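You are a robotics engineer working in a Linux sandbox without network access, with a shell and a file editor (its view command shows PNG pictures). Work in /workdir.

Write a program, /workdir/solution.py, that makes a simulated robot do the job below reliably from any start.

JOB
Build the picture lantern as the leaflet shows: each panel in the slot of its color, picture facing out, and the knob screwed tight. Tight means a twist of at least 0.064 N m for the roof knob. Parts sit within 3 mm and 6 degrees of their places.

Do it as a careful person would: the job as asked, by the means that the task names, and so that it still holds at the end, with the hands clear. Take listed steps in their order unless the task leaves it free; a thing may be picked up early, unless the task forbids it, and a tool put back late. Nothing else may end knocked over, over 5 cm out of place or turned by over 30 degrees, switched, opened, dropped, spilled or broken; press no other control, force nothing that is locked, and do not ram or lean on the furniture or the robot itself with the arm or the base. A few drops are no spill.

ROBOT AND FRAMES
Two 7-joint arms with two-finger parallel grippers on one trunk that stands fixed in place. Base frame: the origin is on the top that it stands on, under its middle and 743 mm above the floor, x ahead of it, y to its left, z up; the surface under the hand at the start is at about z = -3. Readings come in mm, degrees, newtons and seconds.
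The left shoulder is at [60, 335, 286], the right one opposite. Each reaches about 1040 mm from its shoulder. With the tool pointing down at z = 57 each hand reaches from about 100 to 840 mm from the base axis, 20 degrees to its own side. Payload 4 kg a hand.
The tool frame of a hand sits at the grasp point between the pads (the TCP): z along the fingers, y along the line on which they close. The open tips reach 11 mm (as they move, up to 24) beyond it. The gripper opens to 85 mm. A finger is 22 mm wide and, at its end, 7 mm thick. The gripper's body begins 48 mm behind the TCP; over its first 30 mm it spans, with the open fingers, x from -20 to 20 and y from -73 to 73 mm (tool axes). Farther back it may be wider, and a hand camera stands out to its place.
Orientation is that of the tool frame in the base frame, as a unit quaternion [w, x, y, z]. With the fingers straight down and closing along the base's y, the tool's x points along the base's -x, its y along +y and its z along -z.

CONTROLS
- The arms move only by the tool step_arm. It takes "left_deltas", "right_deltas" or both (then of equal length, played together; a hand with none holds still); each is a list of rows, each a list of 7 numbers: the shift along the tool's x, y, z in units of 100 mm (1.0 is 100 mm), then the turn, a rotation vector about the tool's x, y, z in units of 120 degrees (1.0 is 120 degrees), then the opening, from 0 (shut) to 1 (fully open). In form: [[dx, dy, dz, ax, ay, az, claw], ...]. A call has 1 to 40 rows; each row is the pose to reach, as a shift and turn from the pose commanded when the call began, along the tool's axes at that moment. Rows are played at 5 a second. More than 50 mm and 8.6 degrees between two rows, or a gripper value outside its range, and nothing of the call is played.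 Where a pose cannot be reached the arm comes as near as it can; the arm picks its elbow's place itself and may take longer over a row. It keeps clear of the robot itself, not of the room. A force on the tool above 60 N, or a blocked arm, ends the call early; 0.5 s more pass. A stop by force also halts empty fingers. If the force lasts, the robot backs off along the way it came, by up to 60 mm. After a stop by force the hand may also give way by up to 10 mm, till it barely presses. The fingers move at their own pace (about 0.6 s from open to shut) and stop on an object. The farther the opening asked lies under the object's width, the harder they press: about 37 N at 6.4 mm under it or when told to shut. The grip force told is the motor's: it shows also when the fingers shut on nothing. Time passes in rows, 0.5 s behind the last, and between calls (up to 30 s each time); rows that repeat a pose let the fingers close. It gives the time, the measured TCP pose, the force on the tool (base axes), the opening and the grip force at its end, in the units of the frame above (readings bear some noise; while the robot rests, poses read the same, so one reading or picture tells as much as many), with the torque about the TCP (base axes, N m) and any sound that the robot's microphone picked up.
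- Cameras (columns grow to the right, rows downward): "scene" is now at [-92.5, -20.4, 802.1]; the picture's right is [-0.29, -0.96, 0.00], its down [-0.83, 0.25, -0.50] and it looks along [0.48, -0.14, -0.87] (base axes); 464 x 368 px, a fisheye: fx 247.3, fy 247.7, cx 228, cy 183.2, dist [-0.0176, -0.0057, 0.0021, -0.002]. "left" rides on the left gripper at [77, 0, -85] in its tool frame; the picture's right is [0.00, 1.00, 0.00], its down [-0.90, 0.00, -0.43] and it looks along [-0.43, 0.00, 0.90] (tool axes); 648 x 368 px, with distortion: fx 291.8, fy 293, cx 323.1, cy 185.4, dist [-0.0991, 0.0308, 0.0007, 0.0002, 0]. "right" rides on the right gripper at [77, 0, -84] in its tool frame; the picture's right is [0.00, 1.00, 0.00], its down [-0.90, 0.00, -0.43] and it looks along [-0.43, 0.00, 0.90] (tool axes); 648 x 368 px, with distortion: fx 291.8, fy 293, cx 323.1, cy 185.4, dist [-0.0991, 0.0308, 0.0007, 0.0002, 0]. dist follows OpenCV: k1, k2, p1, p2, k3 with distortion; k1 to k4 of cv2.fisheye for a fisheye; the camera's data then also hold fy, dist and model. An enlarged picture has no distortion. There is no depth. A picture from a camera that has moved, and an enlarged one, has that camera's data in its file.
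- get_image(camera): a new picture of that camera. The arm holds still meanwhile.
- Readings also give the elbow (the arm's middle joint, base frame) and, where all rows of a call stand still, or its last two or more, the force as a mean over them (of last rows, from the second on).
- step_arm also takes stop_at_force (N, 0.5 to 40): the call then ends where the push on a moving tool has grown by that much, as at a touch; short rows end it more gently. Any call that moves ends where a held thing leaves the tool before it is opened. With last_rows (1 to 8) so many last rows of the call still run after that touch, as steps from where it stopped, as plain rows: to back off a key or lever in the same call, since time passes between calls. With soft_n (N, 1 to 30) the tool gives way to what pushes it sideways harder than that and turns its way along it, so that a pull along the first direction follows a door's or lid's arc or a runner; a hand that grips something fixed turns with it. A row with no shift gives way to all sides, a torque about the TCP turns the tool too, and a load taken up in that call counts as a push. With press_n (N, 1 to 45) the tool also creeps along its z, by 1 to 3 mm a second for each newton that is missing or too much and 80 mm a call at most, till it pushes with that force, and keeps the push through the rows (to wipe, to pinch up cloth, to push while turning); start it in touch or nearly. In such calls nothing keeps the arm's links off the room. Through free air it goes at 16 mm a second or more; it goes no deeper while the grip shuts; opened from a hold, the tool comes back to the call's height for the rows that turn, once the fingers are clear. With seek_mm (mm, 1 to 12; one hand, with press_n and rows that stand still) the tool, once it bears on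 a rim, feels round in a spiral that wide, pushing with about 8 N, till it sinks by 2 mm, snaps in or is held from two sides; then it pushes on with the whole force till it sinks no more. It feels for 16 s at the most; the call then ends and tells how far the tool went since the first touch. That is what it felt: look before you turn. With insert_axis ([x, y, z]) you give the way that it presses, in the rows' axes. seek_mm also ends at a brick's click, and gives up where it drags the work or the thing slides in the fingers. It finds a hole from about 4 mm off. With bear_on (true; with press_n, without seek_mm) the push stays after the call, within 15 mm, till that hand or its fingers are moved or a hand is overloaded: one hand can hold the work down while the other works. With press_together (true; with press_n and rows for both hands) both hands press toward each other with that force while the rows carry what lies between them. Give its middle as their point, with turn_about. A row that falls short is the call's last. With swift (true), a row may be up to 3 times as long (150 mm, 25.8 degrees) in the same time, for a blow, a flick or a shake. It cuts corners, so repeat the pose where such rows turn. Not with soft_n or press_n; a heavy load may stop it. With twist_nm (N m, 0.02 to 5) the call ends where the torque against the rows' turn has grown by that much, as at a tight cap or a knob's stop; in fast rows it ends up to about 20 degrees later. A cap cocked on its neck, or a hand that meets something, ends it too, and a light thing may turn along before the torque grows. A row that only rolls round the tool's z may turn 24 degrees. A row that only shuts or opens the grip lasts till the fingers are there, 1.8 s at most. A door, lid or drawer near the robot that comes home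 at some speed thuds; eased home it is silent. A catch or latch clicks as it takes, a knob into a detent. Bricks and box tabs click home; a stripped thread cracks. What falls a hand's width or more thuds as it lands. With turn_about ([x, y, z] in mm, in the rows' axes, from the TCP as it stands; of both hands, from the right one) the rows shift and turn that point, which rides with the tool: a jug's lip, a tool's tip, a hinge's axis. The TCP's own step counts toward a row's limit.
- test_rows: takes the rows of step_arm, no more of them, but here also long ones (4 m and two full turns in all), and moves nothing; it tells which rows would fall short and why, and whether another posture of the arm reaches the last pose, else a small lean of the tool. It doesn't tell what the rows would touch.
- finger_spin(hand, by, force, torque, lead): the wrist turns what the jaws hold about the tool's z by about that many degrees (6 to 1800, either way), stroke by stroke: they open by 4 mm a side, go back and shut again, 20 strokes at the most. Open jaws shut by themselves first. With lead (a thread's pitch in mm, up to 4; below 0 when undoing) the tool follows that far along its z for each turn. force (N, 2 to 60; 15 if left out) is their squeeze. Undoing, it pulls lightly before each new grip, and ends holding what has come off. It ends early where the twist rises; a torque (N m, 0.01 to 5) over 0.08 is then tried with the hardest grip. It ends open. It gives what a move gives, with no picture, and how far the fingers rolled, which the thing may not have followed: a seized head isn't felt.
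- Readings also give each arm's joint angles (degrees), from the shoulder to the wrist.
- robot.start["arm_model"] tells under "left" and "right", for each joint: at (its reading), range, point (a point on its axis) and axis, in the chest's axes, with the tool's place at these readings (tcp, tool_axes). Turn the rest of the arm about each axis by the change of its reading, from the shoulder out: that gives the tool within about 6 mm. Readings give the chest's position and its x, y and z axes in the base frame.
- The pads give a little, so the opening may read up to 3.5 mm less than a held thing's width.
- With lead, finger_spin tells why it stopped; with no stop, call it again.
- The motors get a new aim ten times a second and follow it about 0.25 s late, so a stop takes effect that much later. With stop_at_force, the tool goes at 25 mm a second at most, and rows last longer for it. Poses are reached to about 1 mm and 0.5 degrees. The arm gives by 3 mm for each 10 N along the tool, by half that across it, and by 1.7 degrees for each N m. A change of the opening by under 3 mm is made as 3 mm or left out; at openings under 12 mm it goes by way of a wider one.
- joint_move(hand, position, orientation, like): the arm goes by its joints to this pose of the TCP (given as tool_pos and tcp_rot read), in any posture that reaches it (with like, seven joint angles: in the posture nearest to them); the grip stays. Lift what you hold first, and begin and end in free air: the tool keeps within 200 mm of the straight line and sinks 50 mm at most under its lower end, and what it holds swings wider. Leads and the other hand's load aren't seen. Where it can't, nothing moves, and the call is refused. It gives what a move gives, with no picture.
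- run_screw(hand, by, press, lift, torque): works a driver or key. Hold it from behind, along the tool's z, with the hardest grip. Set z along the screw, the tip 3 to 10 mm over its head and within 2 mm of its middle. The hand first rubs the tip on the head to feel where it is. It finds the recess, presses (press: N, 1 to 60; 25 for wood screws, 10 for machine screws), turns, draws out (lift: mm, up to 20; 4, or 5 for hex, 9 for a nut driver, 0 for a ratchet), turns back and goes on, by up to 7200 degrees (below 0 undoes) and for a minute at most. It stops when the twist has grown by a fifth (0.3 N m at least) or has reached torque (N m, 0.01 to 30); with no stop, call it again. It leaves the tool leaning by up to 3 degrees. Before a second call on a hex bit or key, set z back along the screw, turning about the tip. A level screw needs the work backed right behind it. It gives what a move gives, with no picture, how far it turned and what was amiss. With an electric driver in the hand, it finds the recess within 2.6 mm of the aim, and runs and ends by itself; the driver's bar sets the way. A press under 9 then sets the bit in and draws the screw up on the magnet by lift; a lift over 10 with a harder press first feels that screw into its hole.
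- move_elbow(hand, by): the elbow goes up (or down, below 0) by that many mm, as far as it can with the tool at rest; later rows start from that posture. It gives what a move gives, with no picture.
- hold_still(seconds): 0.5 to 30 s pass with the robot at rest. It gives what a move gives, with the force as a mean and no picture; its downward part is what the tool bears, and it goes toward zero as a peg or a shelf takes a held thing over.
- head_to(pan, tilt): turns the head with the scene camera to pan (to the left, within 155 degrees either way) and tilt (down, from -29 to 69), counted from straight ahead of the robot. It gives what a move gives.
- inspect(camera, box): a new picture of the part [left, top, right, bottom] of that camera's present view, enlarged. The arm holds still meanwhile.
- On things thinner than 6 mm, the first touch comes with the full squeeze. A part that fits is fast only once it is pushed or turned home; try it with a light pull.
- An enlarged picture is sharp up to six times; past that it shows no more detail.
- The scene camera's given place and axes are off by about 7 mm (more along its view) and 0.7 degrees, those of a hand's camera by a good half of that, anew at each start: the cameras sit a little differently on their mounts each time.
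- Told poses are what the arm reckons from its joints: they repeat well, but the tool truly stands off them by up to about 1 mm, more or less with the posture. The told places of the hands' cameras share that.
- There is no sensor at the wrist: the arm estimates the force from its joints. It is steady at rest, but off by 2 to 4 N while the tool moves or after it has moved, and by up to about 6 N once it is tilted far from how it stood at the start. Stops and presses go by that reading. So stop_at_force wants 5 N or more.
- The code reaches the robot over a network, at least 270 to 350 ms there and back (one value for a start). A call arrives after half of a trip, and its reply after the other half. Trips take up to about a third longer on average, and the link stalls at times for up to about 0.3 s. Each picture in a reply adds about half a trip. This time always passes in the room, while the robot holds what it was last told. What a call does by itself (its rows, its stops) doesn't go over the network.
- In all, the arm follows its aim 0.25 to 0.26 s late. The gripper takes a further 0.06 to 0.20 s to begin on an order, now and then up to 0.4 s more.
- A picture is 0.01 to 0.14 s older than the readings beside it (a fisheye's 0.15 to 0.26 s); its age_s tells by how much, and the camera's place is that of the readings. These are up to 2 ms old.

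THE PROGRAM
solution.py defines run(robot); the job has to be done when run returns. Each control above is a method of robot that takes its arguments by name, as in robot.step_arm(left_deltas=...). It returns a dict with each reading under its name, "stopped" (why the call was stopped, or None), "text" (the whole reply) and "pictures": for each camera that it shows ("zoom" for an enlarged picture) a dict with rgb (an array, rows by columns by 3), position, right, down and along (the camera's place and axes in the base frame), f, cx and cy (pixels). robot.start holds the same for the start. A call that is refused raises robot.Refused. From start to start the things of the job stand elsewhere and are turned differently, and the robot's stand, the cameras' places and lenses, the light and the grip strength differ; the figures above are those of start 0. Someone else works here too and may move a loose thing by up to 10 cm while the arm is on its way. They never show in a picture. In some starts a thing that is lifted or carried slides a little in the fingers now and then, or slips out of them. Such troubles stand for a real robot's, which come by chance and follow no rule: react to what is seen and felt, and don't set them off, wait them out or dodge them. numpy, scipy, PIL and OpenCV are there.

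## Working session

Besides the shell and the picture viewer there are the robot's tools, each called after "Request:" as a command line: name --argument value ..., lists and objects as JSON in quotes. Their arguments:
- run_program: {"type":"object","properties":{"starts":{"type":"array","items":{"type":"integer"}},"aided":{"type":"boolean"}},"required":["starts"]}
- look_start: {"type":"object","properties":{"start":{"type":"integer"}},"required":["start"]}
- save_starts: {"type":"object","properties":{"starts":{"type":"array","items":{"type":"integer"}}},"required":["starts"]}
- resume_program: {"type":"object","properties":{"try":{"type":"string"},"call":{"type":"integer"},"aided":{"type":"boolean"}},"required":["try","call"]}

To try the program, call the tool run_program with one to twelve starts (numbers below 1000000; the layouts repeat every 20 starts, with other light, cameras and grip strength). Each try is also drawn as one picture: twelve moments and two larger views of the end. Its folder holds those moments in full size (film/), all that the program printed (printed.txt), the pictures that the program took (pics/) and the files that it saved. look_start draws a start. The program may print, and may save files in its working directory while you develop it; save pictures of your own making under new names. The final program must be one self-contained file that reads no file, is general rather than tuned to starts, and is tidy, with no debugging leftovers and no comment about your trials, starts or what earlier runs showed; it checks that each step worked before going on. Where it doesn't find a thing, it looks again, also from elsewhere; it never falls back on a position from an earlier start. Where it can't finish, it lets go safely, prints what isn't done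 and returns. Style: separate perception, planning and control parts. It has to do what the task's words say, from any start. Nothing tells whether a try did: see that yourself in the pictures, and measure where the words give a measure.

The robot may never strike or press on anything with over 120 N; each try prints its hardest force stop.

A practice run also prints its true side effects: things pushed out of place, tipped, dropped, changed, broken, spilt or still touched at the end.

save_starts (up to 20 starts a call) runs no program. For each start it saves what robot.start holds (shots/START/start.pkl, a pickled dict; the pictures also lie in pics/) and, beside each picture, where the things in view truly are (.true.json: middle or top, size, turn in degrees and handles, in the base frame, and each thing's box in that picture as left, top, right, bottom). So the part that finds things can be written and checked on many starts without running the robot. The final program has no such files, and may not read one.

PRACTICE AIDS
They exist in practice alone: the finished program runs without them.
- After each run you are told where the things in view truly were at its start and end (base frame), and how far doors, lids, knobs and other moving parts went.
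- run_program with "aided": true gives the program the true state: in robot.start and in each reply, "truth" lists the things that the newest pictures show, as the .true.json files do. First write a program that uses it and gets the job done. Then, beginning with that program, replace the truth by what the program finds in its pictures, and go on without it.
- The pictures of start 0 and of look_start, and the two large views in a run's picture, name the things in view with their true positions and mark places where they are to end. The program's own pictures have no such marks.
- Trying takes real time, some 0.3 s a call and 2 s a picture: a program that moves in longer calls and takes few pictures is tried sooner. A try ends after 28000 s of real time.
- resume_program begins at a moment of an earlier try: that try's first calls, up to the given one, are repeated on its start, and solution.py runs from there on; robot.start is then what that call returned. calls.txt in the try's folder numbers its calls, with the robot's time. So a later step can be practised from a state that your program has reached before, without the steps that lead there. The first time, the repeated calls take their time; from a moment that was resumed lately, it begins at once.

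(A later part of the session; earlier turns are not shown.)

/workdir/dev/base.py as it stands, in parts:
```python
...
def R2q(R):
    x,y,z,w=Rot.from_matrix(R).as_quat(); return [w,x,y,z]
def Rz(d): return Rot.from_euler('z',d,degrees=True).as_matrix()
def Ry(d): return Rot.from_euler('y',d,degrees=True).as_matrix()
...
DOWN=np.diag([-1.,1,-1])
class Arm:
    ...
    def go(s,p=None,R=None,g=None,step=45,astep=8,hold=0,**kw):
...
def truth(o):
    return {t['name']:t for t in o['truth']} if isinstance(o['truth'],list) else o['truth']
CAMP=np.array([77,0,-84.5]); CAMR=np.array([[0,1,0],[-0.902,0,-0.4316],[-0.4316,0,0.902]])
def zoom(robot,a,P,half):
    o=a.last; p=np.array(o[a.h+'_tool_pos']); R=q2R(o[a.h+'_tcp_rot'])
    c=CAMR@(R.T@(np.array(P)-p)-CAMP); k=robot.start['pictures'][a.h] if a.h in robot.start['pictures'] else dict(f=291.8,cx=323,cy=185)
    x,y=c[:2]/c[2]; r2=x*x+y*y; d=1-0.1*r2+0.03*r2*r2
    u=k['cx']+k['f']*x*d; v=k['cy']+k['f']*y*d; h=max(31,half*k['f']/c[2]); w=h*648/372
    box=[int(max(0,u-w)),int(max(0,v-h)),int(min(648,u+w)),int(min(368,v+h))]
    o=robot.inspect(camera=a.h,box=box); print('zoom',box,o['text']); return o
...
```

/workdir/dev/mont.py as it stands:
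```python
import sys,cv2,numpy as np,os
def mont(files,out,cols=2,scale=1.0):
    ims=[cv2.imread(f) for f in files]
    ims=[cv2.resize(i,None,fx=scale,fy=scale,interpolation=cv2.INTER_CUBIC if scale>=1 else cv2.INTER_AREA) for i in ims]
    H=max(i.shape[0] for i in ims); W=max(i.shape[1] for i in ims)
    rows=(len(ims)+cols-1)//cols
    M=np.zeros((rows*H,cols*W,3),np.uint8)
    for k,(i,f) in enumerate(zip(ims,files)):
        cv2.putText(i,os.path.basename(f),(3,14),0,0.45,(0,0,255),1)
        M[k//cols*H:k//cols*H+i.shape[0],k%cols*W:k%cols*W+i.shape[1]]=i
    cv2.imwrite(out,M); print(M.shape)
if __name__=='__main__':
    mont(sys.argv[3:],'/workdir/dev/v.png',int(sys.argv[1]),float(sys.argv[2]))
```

View /workdir/dev/v2.png

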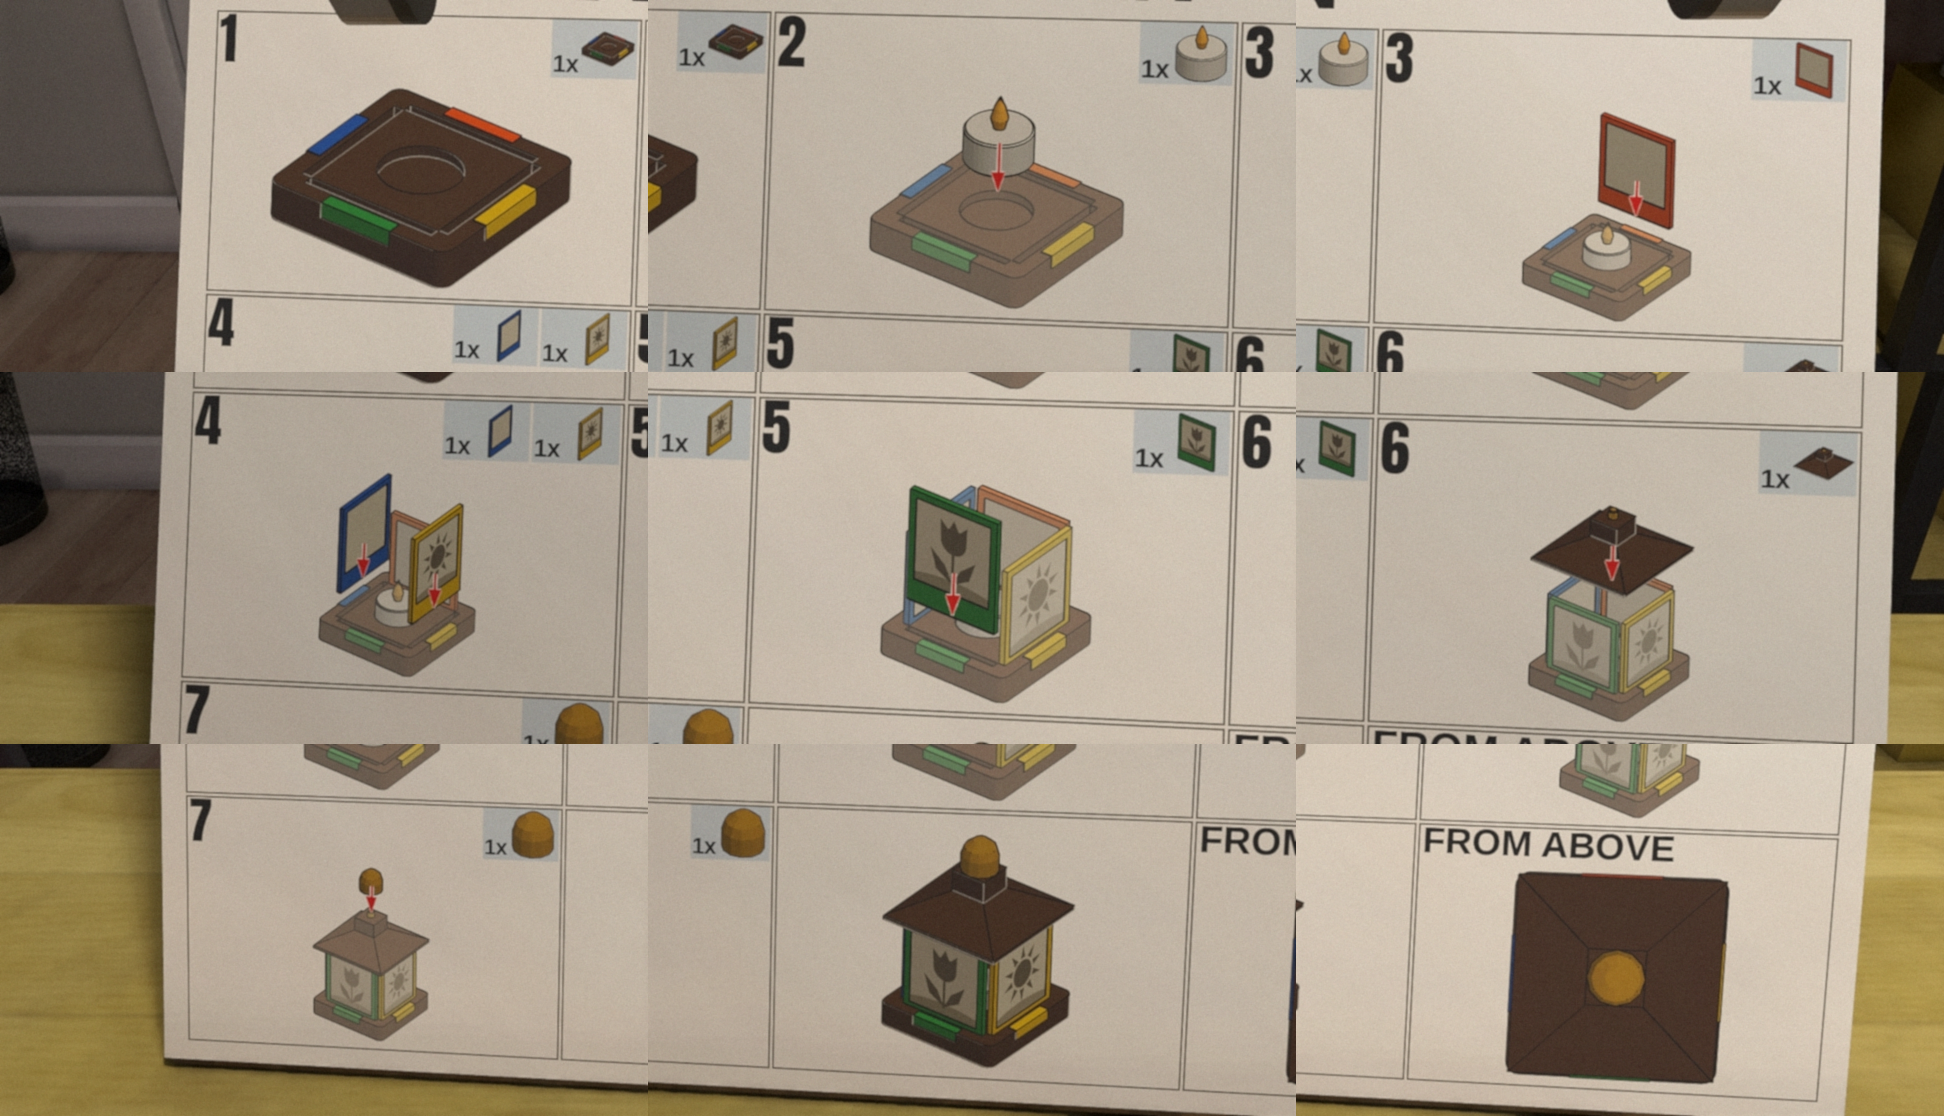

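View /workdir/dev/v.png

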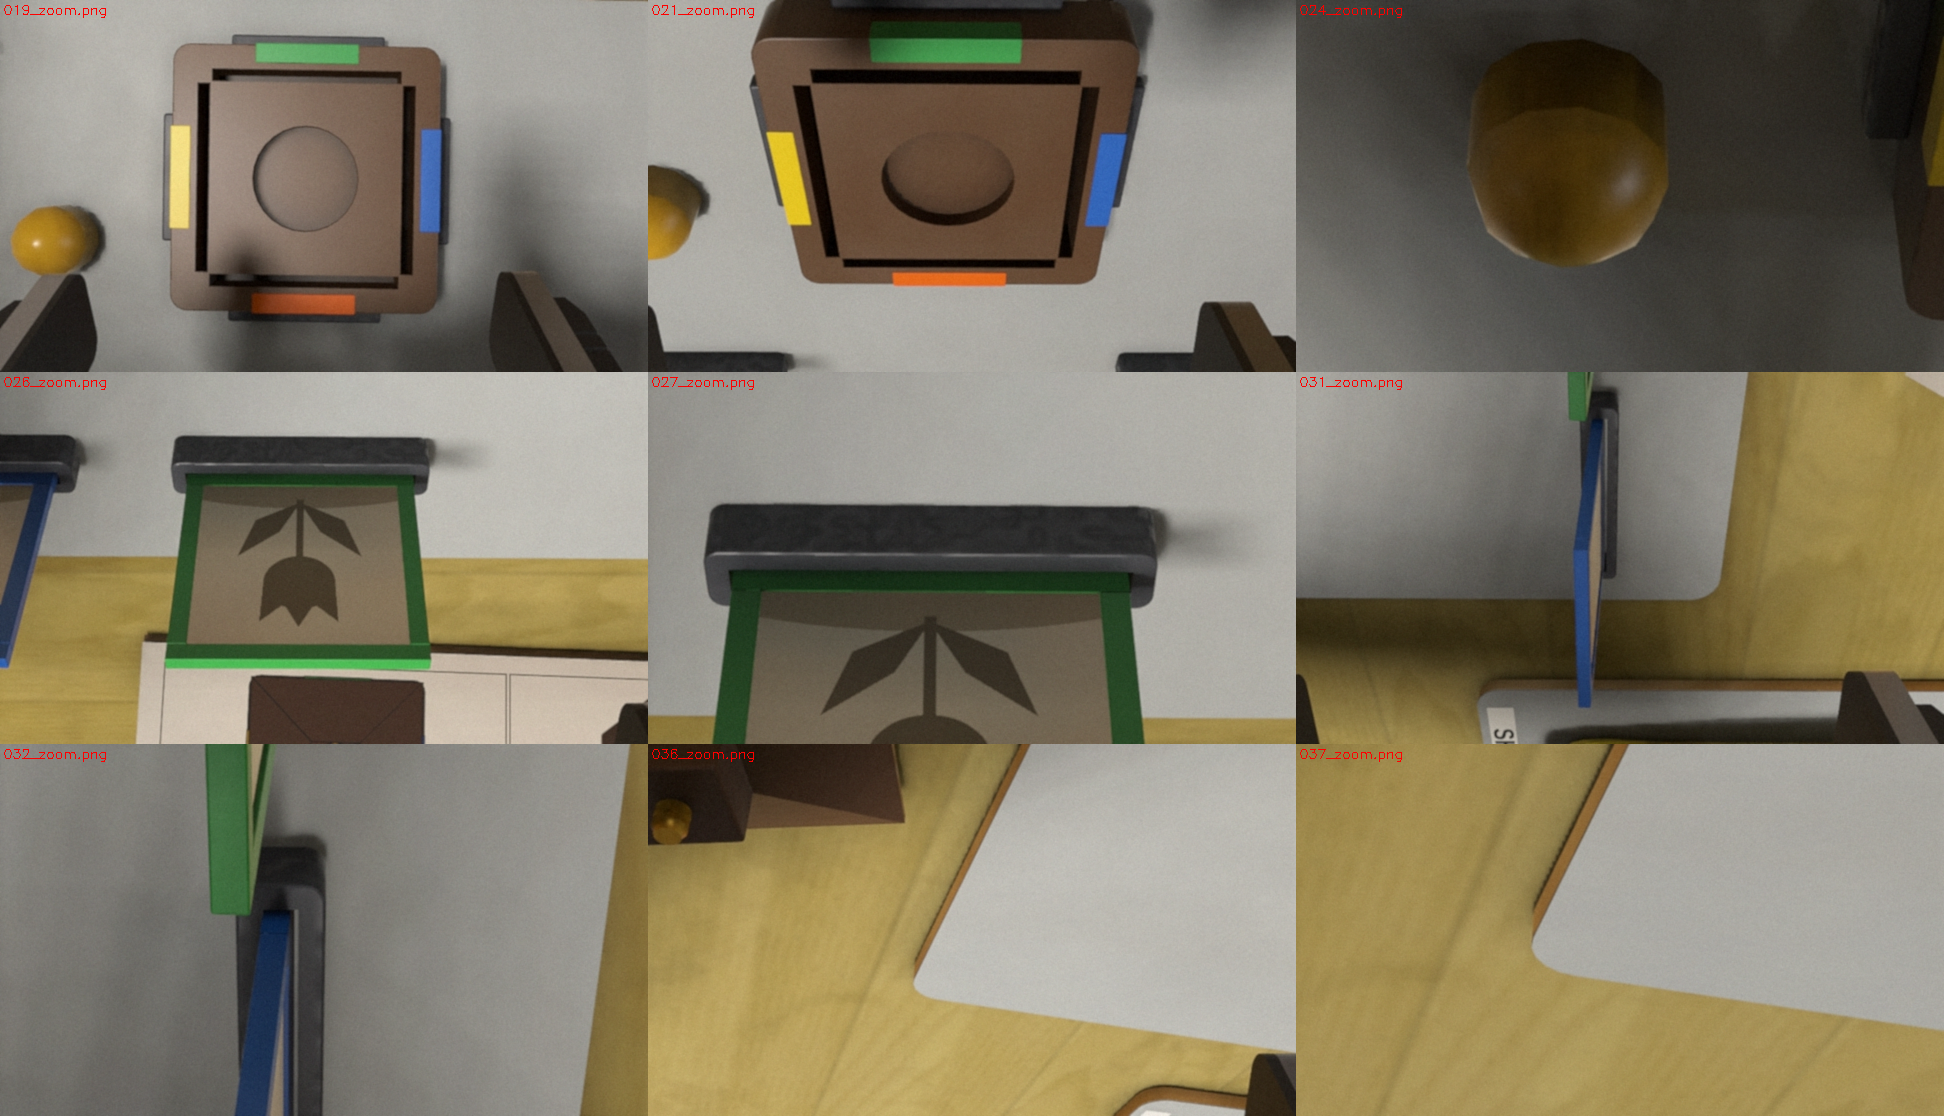

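```bash
cd /workdir; cat >> dev/base.py <<'EOF'
class Kin:
    def __init__(s,start,hand):
        m=start['arm_model'][hand]; C=np.array(start['chest position']); A=np.array(start['chest axes']).T
        s.at=np.array(m['at']); s.pt=np.array(m['point'])@A.T+C; s.ax=np.array(m['axis'])@A.T; s.ax/=np.linalg.norm(s.ax,axis=1)[:,None]
        s.tcp=A@np.array(m['tcp'])+C; s.R=A@np.array(m['tool_axes']).T; s.rng=np.array(m['range'])
    def fk(s,q):
        R=np.eye(3); t=np.zeros(3); P=[];A=[]
        Rs=Rot.from_rotvec(s.ax*np.radians(np.array(q)-s.at)[:,None]).as_matrix()
        for i in range(7):
            P.append(R@s.pt[i]+t); A.append(R@s.ax[i])
            t=R@(s.pt[i]-Rs[i]@s.pt[i])+t; R=R@Rs[i]
        return R@s.tcp+t,R@s.R,np.array(P),np.array(A)
    def ik(s,p,R,q):
        q=np.array(q,float); free=[0,1,3,4,5,6]
        for it in range(60):
            tp,tR,P,A=s.fk(q); e=np.r_[(p-tp)/300,Rot.from_matrix(R@tR.T).as_rotvec()]
            if np.linalg.norm(e)<1e-4: break
            J=np.c_[np.cross(A,tp-P)/300,A].T[:,free]
            d=J.T@np.linalg.solve(J@J.T+1e-3*np.eye(6),e); d*=min(1,.4/np.abs(d).max()); q[free]+=np.degrees(d)
        return (q+180)%360-180,np.linalg.norm(e)
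def jm(a,p,R):
    k=Kin(a.r.start,a.h); sg=1 if a.h=='left' else -1
    q,e=k.ik(np.array(p,float),R,[40,20,0,100,0,60,0])
    o=a.r.joint_move(hand=a.h,position=[float(x) for x in p],orientation=[float(x) for x in R2q(R)],like=[float(x) for x in np.clip(q,k.rng[:,0],k.rng[:,1])])
    a.last=o; a.p=np.array(p,float); a.R=R
    print(a.h,'jm',np.round(p,1),'->',o[a.h+'_tool_pos'],'like',q.round(0),round(e,4),'J',o[a.h+'_joint angles'],o['stopped'],o['time_s']); return o
def extra(o):
    print('   TEXT:',[l for l in o['text'].split('\n') if not l.startswith(('left_','right_','chest','head','time_s'))])
EOF
cat dev/base.py > solution.py; cat >> solution.py <<'EOF'
def run(robot):
    L=Arm(robot,'left'); R=Arm(robot,'right')
    jm(R,[350,-420,300],Rz(-180)@DOWN)
    jm(L,[300,220,150],Rz(135)@DOWN)
    # servo test
    for d in (0.2,0.2,0.2,0.2,-0.2,-0.2,-0.2,-0.2,1,-1):
        L.go(L.p+[d,d,0])
    # fingertip reach
    for g in (1,0.75,0.55,0.42,0.3,0.15,0):
        L.go([300,220,36],Rz(135)@DOWN,g=g,hold=2)
        robot.get_image(camera='left')
        o=L.go([300,220,12],step=1,stop_at_force=6); extra(o)
    L.go([300,220,100],g=0.7)
    o=robot.get_image(camera='left'); t=truth(o)['battery tea light']; print(t); c=np.array(t['centre'])
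    L.go([c[0],c[1],80],Rz(135)@DOWN); o=robot.get_image(camera='left'); t=truth(o)['battery tea light']; print(t); c=np.array(t['centre'])
    L.go([c[0],c[1],80])
    L.go([c[0],c[1],7+8+22]); L.go(g=0.36); L.go([c[0],c[1],100]); robot.get_image(camera='left'); zoom(robot,L,L.p+[0,0,-20],28)
    # show it to the other hand
    jm(L,[400,40,250],Rz(-90)@Ry(90)@Rz(180)); 
    jm(R,[400,-120,250],Rz(90)@Ry(90)@Rz(180))
    robot.get_image(camera='right'); zoom(robot,R,[400,20,250],30)
    jm(R,[400,-110,380],Rz(90)@DOWN); robot.get_image(camera='right'); zoom(robot,R,[400,20,250],30)
    jm(L,[400,120,250],Rz(180)@DOWN)
    jm(R,[400,-60,150],Rz(90)@Ry(90)@Rz(180)); robot.get_image(camera='right');
    L.go(R=Rz(90)@DOWN); robot.get_image(camera='right'); zoom(robot,R,[400,120,230],30)
    R.go([400,-130,270],Rz(90)@Ry(65)@Rz(180)); robot.get_image(camera='right')
    L.go(R=Rz(180)@DOWN); robot.get_image(camera='right')
EOF
```

```text
(no output)
```

Request:
run_program --starts '[2]' --aided true

```text
start 2: the program crashed; ended at 72 s after 44 calls; force stops 0; side effects: lantern light is still touched; picture: runs/004_start2/film.png
truly, at the start (base frame, mm): tulip panel middle [406.0, -70.0, 47.0], turned -87.0 degrees; sun panel middle [389.0, 244.0, 47.0], turned -87.0 degrees; leaf panel middle [394.0, 139.0, 47.0], turned -87.0 degrees; snowflake panel middle [412.0, -175.0, 47.0], turned -87.0 degrees; battery tea light middle [238.0, 146.0, 26.0], turned -141.0 degrees; lantern roof middle [251.0, -90.0, 34.0], turned 17.0 degrees; roof knob middle [317.0, -238.0, 19.0], turned 171.0 degrees; folded yellow t-shirt middle [503.0, -402.0, 38.0], turned -86.0 degrees; folded yellow t-shirt middle [514.0, -409.0, 17.0], turned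 -88.0 degrees; shirts board middle [502.0, -405.0, 3.0], turned -87.0 degrees; lantern leaflet middle [618.0, 126.0, 132.0], turned -90.0 degrees; lantern board middle [332.0, 31.0, 9.0], turned -87.0 degrees; lantern base middle [282.0, 28.0, 16.0], turned -87.0 degrees; yellow t-shirt middle [437.0, 474.0, 33.0], its own corners (two of the hem, then the upper outer ends) [[447.0, 409.0, 1.0], [440.0, 457.0, 1.0], [534.0, 514.0, 0.0], [367.0, 416.0, 0.0]], the middle of its top edge [446.0, 553.0, 1.0], 19% lying open
truly, at the end (base frame, mm): tulip panel middle [406.0, -70.0, 47.0], turned -87.0 degrees; sun panel middle [389.0, 244.0, 47.0], turned -87.0 degrees; leaf panel middle [394.0, 139.0, 47.0], turned -87.0 degrees; snowflake panel middle [412.0, -175.0, 47.0], turned -87.0 degrees; battery tea light middle [238.0, 146.0, 90.0], turned -141.0 degrees; lantern roof middle [251.0, -90.0, 34.0], turned 17.0 degrees; roof knob middle [317.0, -238.0, 19.0], turned 171.0 degrees; lantern base middle [282.0, 28.0, 16.0], turned -87.0 degrees; lantern board middle [332.0, 31.0, 9.0], turned -87.0 degrees; folded yellow t-shirt middle [503.0, -402.0, 38.0], turned -86.0 degrees; folded yellow t-shirt middle [514.0, -409.0, 17.0], turned -88.0 degrees; shirts board middle [502.0, -405.0, 3.0], turned -87.0 degrees; lantern leaflet middle [618.0, 126.0, 132.0], turned -90.0 degrees; yellow t-shirt middle [437.0, 474.0, 33.0], its own corners (two of the hem, then the upper outer ends) [[447.0, 409.0, 1.0], [440.0, 457.0, 1.0], [534.0, 514.0, 0.0], [367.0, 416.0, 0.0]], the middle of its top edge [446.0, 553.0, 1.0], 19% lying open
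ked; the commanded pose now lies on the row's line, as far along as the tool got t 61.5
   TEXT: ["left joints allow a turn about the tool's z of: [230.0, -280.0]", "stopped in row 9 (left hand): the force on the tool changed by as much as was asked; the commanded pose now lies on the row's line, as far along as the tool got"]
left go [300. 220. 100.] -> [299.5 219.9 100.3] rot err [0.26 0.02 0.26] F [-0.7, -1.0, -0.3] w 60.0 gf 0.1 J [21.9, 16.5, -2.7, 136.3, 1.2, 27.1, 20.0] None t 62.7
{'name': 'battery tea light', 'centre': [238.0, 146.0, 26.0], 'size': [36.0, 36.0, 37.0], 'yaw': -141.0, 'tilt': 0, 'foot_top_z': [7.0, 44.0]}
left go [238. 146.  80.] -> [238.  145.6  79.6] rot err [ 0.21 -0.09 -0.08] F [2.9, -1.5, 1.6] w 60.0 gf 0.1 J [44.5, 19.8, -1.8, 138.8, 2.2, 21.5, -3.2] None t 65.0
{'name': 'battery tea light', 'centre': [238.0, 146.0, 26.0], 'size': [36.0, 36.0, 37.0], 'yaw': -141.0, 'tilt': 0, 'foot_top_z': [7.0, 44.0]}
left go [238. 146.  80.] -> [237.8 145.8  79.7] rot err [ 0.06 -0.15  0.03] F [2.7, -1.3, 1.6] w 60.0 gf 0.1 J [44.4, 19.8, -1.9, 138.8, 2.1, 21.5, -3.2] None t 66.6
left go [238. 146.  37.] -> [237.8 146.4  36.7] rot err [ 0.17 -0.19  0.03] F [0.6, 0.5, 2.3] w 60.0 gf 0.1 J [45.1, 28.5, -0.9, 141.2, 3.0, 10.5, -3.8] None t 67.7
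left go [238. 146.  37.] -> [237.8 146.4  36.5] rot err [ 0.17 -0.19  0.03] F [0.3, 0.5, 1.2] w 35.6 gf 10.5 J [45.2, 28.5, -0.8, 141.3, 3.0, 10.3, -3.9] None t 69.2
left go [238. 146. 100.] -> [237.7 146.1  99.9] rot err [ 0.17 -0.19 -0.08] F [-0.4, 1.5, 0.2] w 35.6 gf 10.7 J [43.6, 16.0, -2.7, 137.3, 1.9, 26.9, -3.0] None t 70.6
zoom [211, 176, 434, 304] 2.82 times; it has an f, cx and cy of its own
Traceback (most recent call last):
  File "solution.py", line 89, in run
    jm(L,[400,40,250],Rz(-90)@Ry(90)@Rz(180));
    ~~^^^^^^^^^^^^^^^^^^^^^^^^^^^^^^^^^^^^^^^
  File "solution.py", line 66, in jm
    o=a.r.joint_move(hand=a.h,position=[float(x) for x in p],orientation=[float(x) for x in R2q(R)],like=[float(x) for x in np.clip(q,k.rng[:,0],k.rng[:,1])])
Refused: it found no way there; nothing moved
```

```bash
cd /workdir/runs/004_start2; cut -c1-230 printed.txt | head -36; cd pics; python3 /workdir/dev/mont.py 3 0.9 $(ls *png | tail -n +4)
```

```text
right jm [ 350 -420  300] -> [350.4, -420.4, 299.7] like [-17.   1.   0. 107.   0.  72.  17.] 0.0 J [-21.8, 0.8, -4.2, 107.2, -0.1, 72.0, 17.6] None 7.2
left jm [300 220 150] -> [300.4, 219.8, 149.9] like [ 24.   9.   0. 132.   0.  40.  21.] 0.0 J [21.1, 9.0, -3.5, 131.4, 0.7, 39.9, 19.8] None 14.4
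left go [300.2 220.2 150. ] -> [300.4 219.8 149.9] rot err [-0.19 -0.17  0.03] F [1.4, -0.7, 1.5] w 85.2 gf 0.1 J [21.1, 9.0, -3.5, 131.4, 0.7, 39.9, 19.8] None t 15.5
left go [300.4 220.4 150. ] -> [300.4 219.8 149.9] rot err [-0.19 -0.17 -0.08] F [1.4, -0.7, 1.5] w 85.2 gf 0.0 J [21.1, 9.0, -3.5, 131.4, 0.7, 39.9, 19.8] None t 16.6
left go [300.6 220.6 150. ] -> [300.9 221.1 149.8] rot err [-0.19 -0.17 -0.08] F [1.3, -0.4, 0.0] w 85.2 gf 0.0 J [20.9, 9.0, -3.4, 131.4, 0.7, 39.9, 20.1] None t 17.7
left go [300.8 220.8 150. ] -> [300.6 220.6 149.8] rot err [-0.19 -0.17  0.03] F [1.8, -0.3, -0.1] w 85.2 gf 0.1 J [21.0, 9.0, -3.5, 131.4, 0.7, 39.9, 20.0] None t 18.8
left go [300.6 220.6 150. ] -> [300.7 220.6 149.8] rot err [-0.19 -0.17  0.03] F [1.8, -0.4, 0.0] w 85.2 gf 0.1 J [21.0, 9.0, -3.5, 131.4, 0.7, 39.9, 20.0] None t 19.8
left go [300.4 220.4 150. ] -> [300.7 220.6 149.8] rot err [-0.19 -0.17 -0.08] F [1.8, -0.4, -0.1] w 85.2 gf 0.1 J [21.0, 9.0, -3.5, 131.4, 0.7, 39.9, 20.0] None t 20.9
left go [300.2 220.2 150. ] -> [300.7 220.6 149.8] rot err [-0.19 -0.17  0.03] F [1.9, -0.3, 0.0] w 85.2 gf 0.0 J [21.0, 9.0, -3.5, 131.4, 0.7, 39.9, 20.0] None t 22.0
left go [300. 220. 150.] -> [299.7 220.2 149.9] rot err [-0.19 -0.17  0.03] F [2.2, 0.4, 1.1] w 85.2 gf 0.0 J [21.1, 8.9, -3.5, 131.5, 0.7, 39.8, 19.8] None t 23.1
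left go [301. 221. 150.] -> [300.5 220.6 149.8] rot err [-0.19 -0.17 -0.08] F [0.5, -0.4, 1.6] w 85.2 gf 0.0 J [21.0, 9.0, -3.5, 131.4, 0.7, 39.9, 20.0] None t 24.1
left go [300. 220. 150.] -> [299.8 220.1 149.9] rot err [-0.19 -0.17 -0.08] F [-0.1, 1.0, 0.9] w 85.2 gf 0.1 J [21.1, 9.0, -3.5, 131.5, 0.7, 39.8, 19.8] None t 25.2
left go [300. 220.  36.] -> [299.8 220.4  36.3] rot err [-0.19 -0.17  0.03] F [-0.8, -1.1, 2.5] w 85.2 gf 0.0 J [23.8, 29.0, -0.5, 139.8, 0.9, 11.6, 19.8] None t 27.1
left go [300. 220.  12.] -> [300.4 220.1  18.5] rot err [-0.09 -0.21 -0.08] F [-0.4, 0.5, 2.3] w 85.2 gf 0.1 J [24.0, 32.7, -0.3, 140.3, 1.0, 7.2, 19.6] stopped in row 21 (left hand): the force on the tool changed by as much as wa
   TEXT: ["left joints allow a turn about the tool's z of: [240.0, -280.0]", "stopped in row 21 (left hand): the force on the tool changed by as much as was asked; the commanded pose now lies on the row's line, as far along as the
left go [300. 220.  36.] -> [299.6 220.   35.8] rot err [ 0.07  0.47 -0.08] F [-1.2, 0.1, 0.2] w 64.3 gf 0.1 J [23.9, 28.9, -0.4, 140.5, 1.0, 10.1, 19.5] None t 34.1
left go [300. 220.  12.] -> [300.  220.   25.2] rot err [ 0.07  0.47 -0.08] F [1.0, -0.9, 3.2] w 64.3 gf 0.2 J [24.0, 31.1, -0.4, 140.8, 1.1, 7.7, 19.5] stopped in row 13 (left hand): the force on the tool changed by as much as wa
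   TEXT: ["left joints allow a turn about the tool's z of: [240.0, -280.0]", "stopped in row 13 (left hand): the force on the tool changed by as much as was asked; the commanded pose now lies on the row's line, as far along as the
left go [300. 220.  36.] -> [299.5 220.2  36.6] rot err [-0.09 -0.21  0.18] F [2.1, 0.3, 0.3] w 47.2 gf 0.1 J [24.1, 28.8, -0.4, 139.9, 1.2, 11.4, 19.5] None t 39.7
left go [300. 220.  12.] -> [299.6 219.9  29. ] rot err [-0.09 -0.21  0.18] F [-0.2, 0.6, 2.0] w 47.2 gf 0.0 J [24.2, 30.5, -0.3, 140.1, 1.3, 9.6, 19.4] stopped in row 9 (left hand): the force on the tool changed by as much as was
   TEXT: ["left joints allow a turn about the tool's z of: [230.0, -280.0]", "stopped in row 9 (left hand): the force on the tool changed by as much as was asked; the commanded pose now lies on the row's line, as far along as the 
left go [300. 220.  36.] -> [299.8 219.8  35.8] rot err [-0.09 -0.21  0.18] F [1.7, -0.5, -0.8] w 35.2 gf 0.1 J [24.2, 29.0, -0.4, 139.9, 1.3, 11.2, 19.4] None t 44.5
left go [300. 220.  12.] -> [300.  219.6  30.5] rot err [-0.09 -0.21  0.18] F [0.7, -0.7, 2.5] w 35.2 gf 0.1 J [24.2, 30.1, -0.3, 140.0, 1.3, 10.0, 19.4] stopped in row 9 (left hand): the force on the tool changed by as much as wa
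   TEXT: ["left joints allow a turn about the tool's z of: [230.0, -280.0]", "stopped in row 9 (left hand): the force on the tool changed by as much as was asked; the commanded pose now lies on the row's line, as far along as the 
left go [300. 220.  36.] -> [299.9 220.3  35.7] rot err [ 0.26  0.02 -0.23] F [1.3, 0.6, 0.0] w 25.2 gf 0.1 J [24.7, 28.9, 0.1, 140.1, 1.2, 10.8, 19.0] None t 49.2
left go [300. 220.  12.] -> [299.8 220.4  31.4] rot err [ 0.26  0.02 -0.23] F [0.2, 0.1, 3.3] w 25.2 gf 0.1 J [24.6, 29.9, 0.1, 140.3, 1.3, 9.7, 19.0] stopped in row 7 (left hand): the force on the tool changed by as much as was a
   TEXT: ["left joints allow a turn about the tool's z of: [230.0, -280.0]", "stopped in row 7 (left hand): the force on the tool changed by as much as was asked; the commanded pose now lies on the row's line, as far along as the 
left go [300. 220.  36.] -> [300.1 220.4  36.3] rot err [ 0.26  0.02 -0.23] F [1.1, -0.3, 1.4] w 12.4 gf 0.0 J [24.6, 28.8, 0.1, 140.1, 1.3, 11.0, 19.0] None t 53.8
left go [300. 220.  12.] -> [300.2 220.1  31.7] rot err [ 0.26  0.02 -0.23] F [1.0, 0.3, 3.1] w 12.4 gf 0.3 J [24.7, 29.8, 0.1, 140.2, 1.3, 9.9, 18.9] stopped in row 7 (left hand): the force on the tool changed by as much as was a
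   TEXT: ["left joints allow a turn about the tool's z of: [230.0, -280.0]", "stopped in row 7 (left hand): the force on the tool changed by as much as was asked; the commanded pose now lies on the row's line, as far along as the 
left go [300. 220.  36.] -> [300.4 220.1  36.1] rot err [-0.42  0.18  0.28] F [0.3, -0.6, 2.3] w 0.0 gf 18.3 J [22.7, 29.0, -1.4, 140.0, 1.4, 10.9, 20.0] None t 58.2
left go [300. 220.  12.] -> [300.1 219.8  31.4] rot err [-0.42  0.18  0.28] F [1.5, 0.5, 1.7] w 0.0 gf 18.3 J [22.8, 29.9, -1.4, 140.2, 1.5, 9.8, 19.9] stopped in row 9 (left hand): the force on the tool changed by as much as was 
   TEXT: ["left joints allow a turn about the tool's z of: [230.0, -280.0]", "stopped in row 9 (left hand): the force on the tool changed by as much as was asked; the commanded pose now lies on the row's line, as far along as the 
left go [300. 220. 100.] -> [299.5 219.9 100.3] rot err [0.26 0.02 0.26] F [-0.7, -1.0, -0.3] w 60.0 gf 0.1 J [21.9, 16.5, -2.7, 136.3, 1.2, 27.1, 20.0] None t 62.7
{'name': 'battery tea light', 'centre': [238.0, 146.0, 26.0], 'size': [36.0, 36.0, 37.0], 'yaw': -141.0, 'tilt': 0, 'foot_top_z': [7.0, 44.0]}
left go [238. 146.  80.] -> [238.  145.6  79.6] rot err [ 0.21 -0.09 -0.08] F [2.9, -1.5, 1.6] w 60.0 gf 0.1 J [44.5, 19.8, -1.8, 138.8, 2.2, 21.5, -3.2] None t 65.0
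(1340, 1749, 3)
```

View /workdir/dev/v.png

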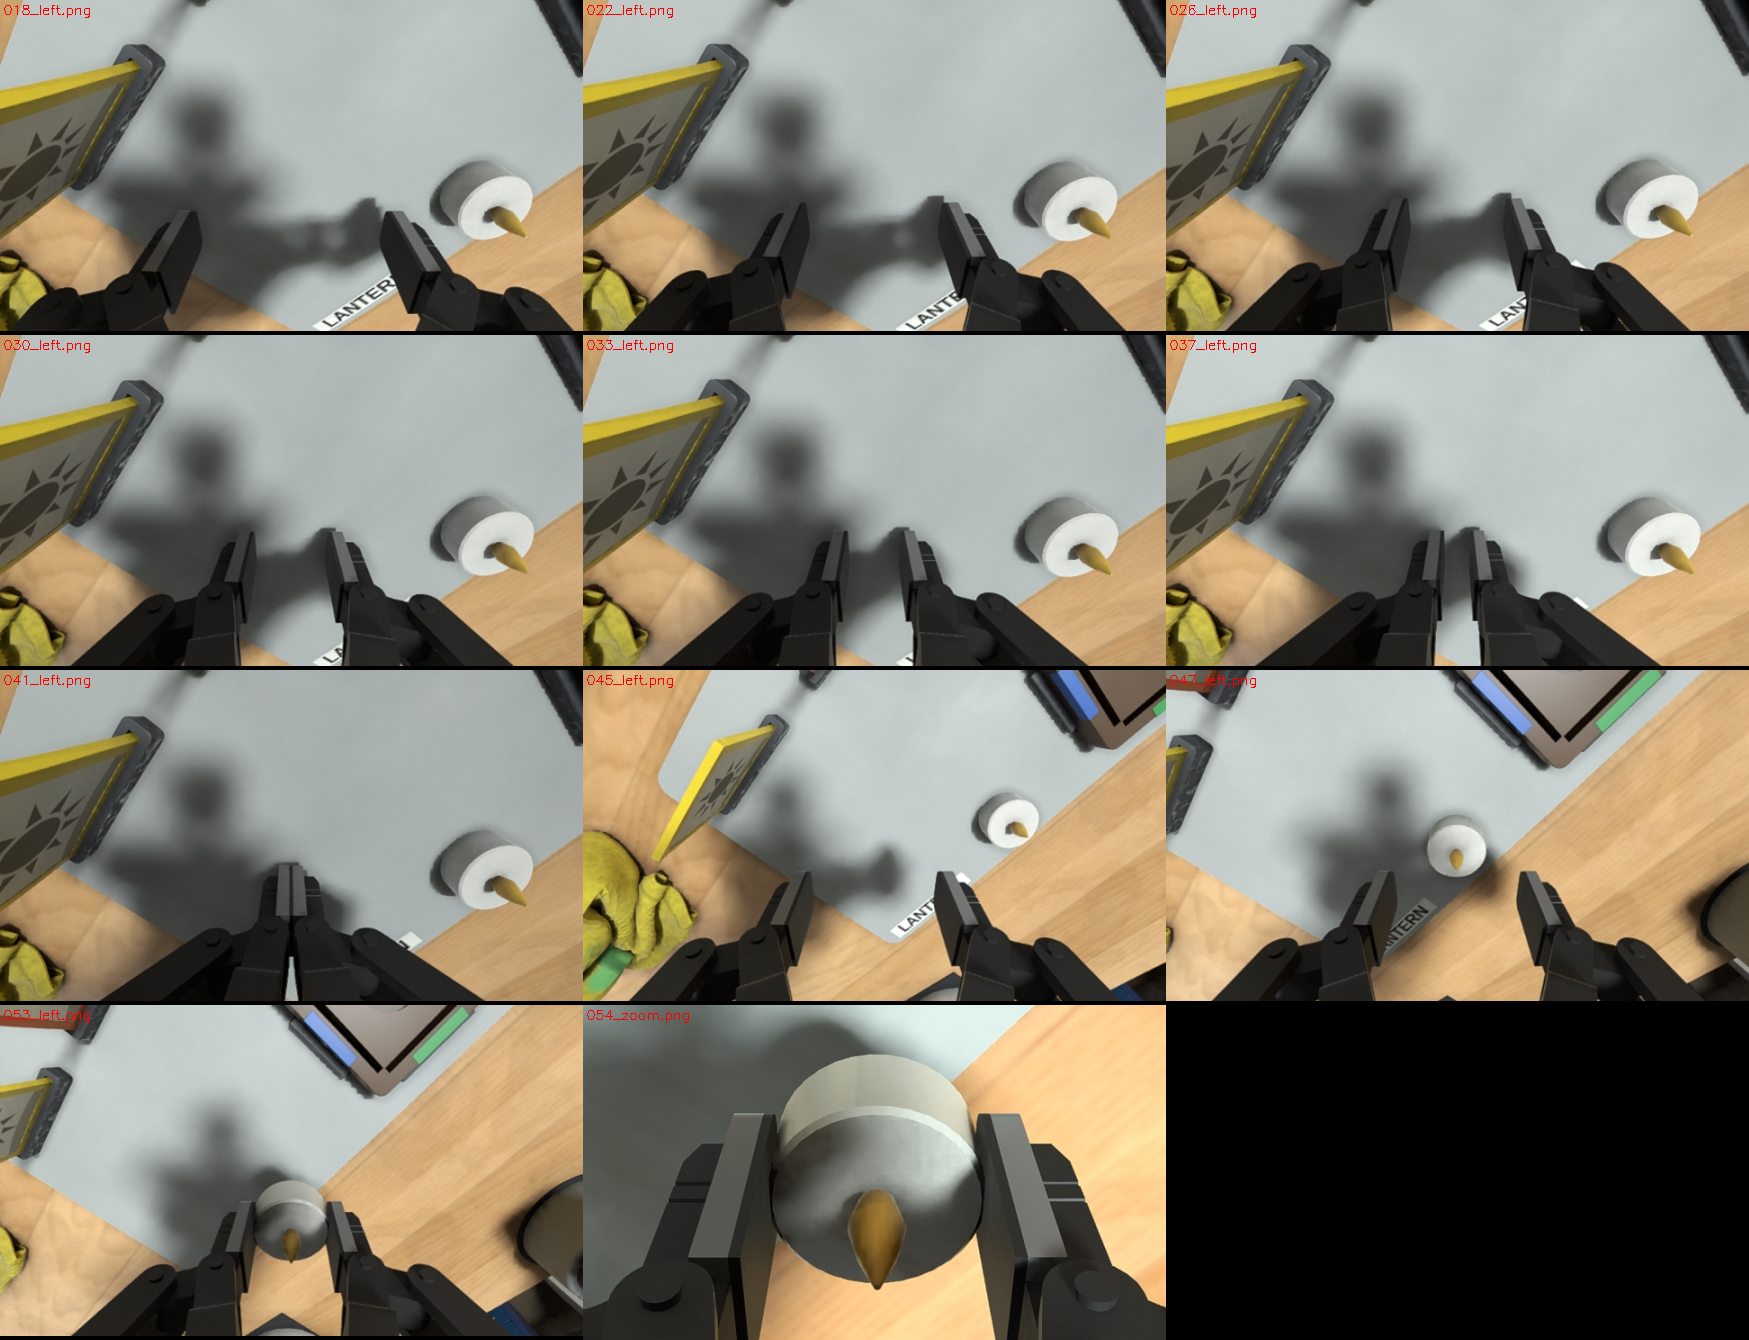

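```bash
cd /workdir; cat >> dev/base.py <<'EOF'
def tr(robot,cam,name):
    o=robot.get_image(camera=cam); t=truth(o).get(name); print('   TRUE',t); return t
def seek(a,n=8,mm=3):
    o=a.r.step_arm(**{a.h+'_deltas':[[0,0,0,0,0,0,a.g]]*2},press_n=n,seek_mm=mm); a.last=o
    a.p=np.array(o[a.h+'_tool_pos']); print('seek ->',a.p,o[a.h+'_force'],o['time_s']); extra(o); return o
def show(robot,H,O,off,half):
    sg=1 if H.h=='left' else -1
    R0=H.R; P=np.array([400,-sg*20,250.])
    H.go(P,Rz(sg*90)@DOWN); H.go(R=Rz(sg*90)@DOWN@Ry(70)); C=P+H.R[:,2]*off
    Ro=Rz(-sg*270)@DOWN@Ry(-20)
    O.go([400,-sg*350,330],Rz(-sg*260)@DOWN)
    for ang in (20,55):
        cp=C+240*np.array([0,-sg*np.sin(np.radians(ang)),np.cos(np.radians(ang))])
        Ro=Rz(-sg*270)@DOWN@Ry(25-ang+10)
        O.go(cp-Ro@CAMP,Ro); zoom(robot,O,C,half)
    O.go([400,-sg*350,330],Rz(-sg*260)@DOWN); O.go([350,-sg*420,300],Rz(180)@DOWN)
    H.go(R=Rz(sg*90)@DOWN)
EOF
cat dev/base.py > solution.py; cat >> solution.py <<'EOF'
def run(robot):
    L=Arm(robot,'left'); R=Arm(robot,'right'); T=truth(robot.start)
    jm(R,[350,-420,300],Rz(-180)@DOWN)
    jm(L,[300,220,200],Rz(135)@DOWN)
    B=np.array(T['lantern base']['centre']); yaw=T['lantern base']['yaw']+90; z0=T['lantern base']['foot_top_z'][0]
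    c=np.array(T['battery tea light']['centre'])
    L.go([c[0],c[1],80],Rz(135)@DOWN,g=0.7); c=tr(robot,'left','battery tea light')['centre']
    L.go([c[0],c[1],z0+8+23.5]); L.go(g=0.33); L.go([c[0],c[1],200])
    show(robot,L,R,20,30)
    L.go([B[0],B[1],z0+18+31.5+30],Rz(135)@DOWN); zoom(robot,L,[B[0],B[1],z0+18],60)
    L.go([B[0],B[1],z0+18+31.5+5]); zoom(robot,L,[B[0],B[1],z0+18],50)
    extra(L.go(L.p-[0,0,15],step=1,stop_at_force=6)); tr(robot,'left','battery tea light')
    seek(L); tr(robot,'left','battery tea light')
    L.go(g=0.55); L.go(L.p+[0,0,120]); tr(robot,'left','battery tea light')
    for name,a,psi,turn,side in (('leaf panel',L,270,-180,0),('sun panel',L,90,90,-90),('snowflake panel',R,-90,-90,90),('tulip panel',R,-90,0,180)):
        if name=='snowflake panel': L.go([350,420,300],Rz(180)@DOWN)
        c=np.array(T[name]['centre']); Rg=Rz(yaw)@Ry(3)@Rz(psi)@DOWN; top=c-Rg[:,2]*40
        a.go([a.p[0],a.p[1],220],Rz(180)@DOWN,g=0.35)
        a.go(top-Rg[:,2]*60,Rg); zoom(robot,a,top,45)
        a.go(top-Rg[:,2]*2); a.go(g=0); a.go(top-Rg[:,2]*25,step=8); a.go([top[0],top[1],210],Rz(yaw+psi)@DOWN)
        tr(robot,a.h,name); robot.inspect(camera=a.h,box=[140,100,500,300])
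        s=B+Rz(yaw+side)@[36,0,0]
        a.go([s[0],s[1],210],Rz(yaw+psi+turn/2)@DOWN); a.go(R=Rz(yaw+psi+turn)@DOWN)
        a.go([s[0],s[1],z0+18+82+5]); tr(robot,a.h,name); robot.inspect(camera=a.h,box=[140,80,500,280])
        extra(a.go(a.p-[0,0,25],step=1,stop_at_force=6)); tr(robot,a.h,name)
        seek(a,10); tr(robot,a.h,name)
        a.go(g=0.3); a.go(a.p+[0,0,60]); tr(robot,a.h,name)
    t=T['lantern roof']; c=t['centre']; R.go([c[0],c[1],200],g=0.6)
    psi=(t['yaw']+180)%90-180
    R.go([c[0],c[1],130],Rz(psi)@DOWN); t=tr(robot,'right','lantern roof'); c=t['centre']; psi=(t['yaw']+180)%90-180; zoom(robot,R,c,60)
    R.go([c[0],c[1],130],Rz(psi)@DOWN); R.go([c[0],c[1],t['foot_top_z'][0]+34+24]); R.go(g=0.2); R.go(R.p+[0,0,170])
    tr(robot,'right','lantern roof')
    show(robot,R,L,35,50)
    R.go([B[0],B[1],230],Rz(yaw-90)@DOWN); tr(robot,'right','lantern roof')
    R.go([B[0],B[1],z0+88+58+8]); tr(robot,'right','lantern roof')
    extra(R.go(R.p-[0,0,30],step=1,stop_at_force=6)); tr(robot,'right','lantern roof')
    seek(R,10); tr(robot,'right','lantern roof')
    R.go(g=0.6); R.go(R.p+[0,0,60]); tr(robot,'right','lantern roof'); zoom(robot,R,[B[0],B[1],z0+110],50)
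    c=T['roof knob']['centre']; R.go([c[0],c[1],220],Rz(-90)@DOWN); R.go([c[0],c[1],90]); t=tr(robot,'right','roof knob'); c=t['centre']
    R.go([c[0],c[1],90]); R.go([c[0],c[1],t['foot_top_z'][0]+4+24]); R.go(g=0.22); R.go(R.p+[0,0,200]); zoom(robot,R,R.p-[0,0,15],25)
    show(robot,R,L,18,22)
    R.go([B[0],B[1],230],Rz(yaw-90)@DOWN); t=tr(robot,'right','lantern roof'); c=t['centre']
    R.go([c[0],c[1],t['foot_top_z'][1]+28+5]); zoom(robot,R,R.p-[0,0,30],30)
    extra(R.go(R.p-[0,0,20],step=1,stop_at_force=6)); tr(robot,'right','roof knob')
EOF
```

```text
(no output)
```

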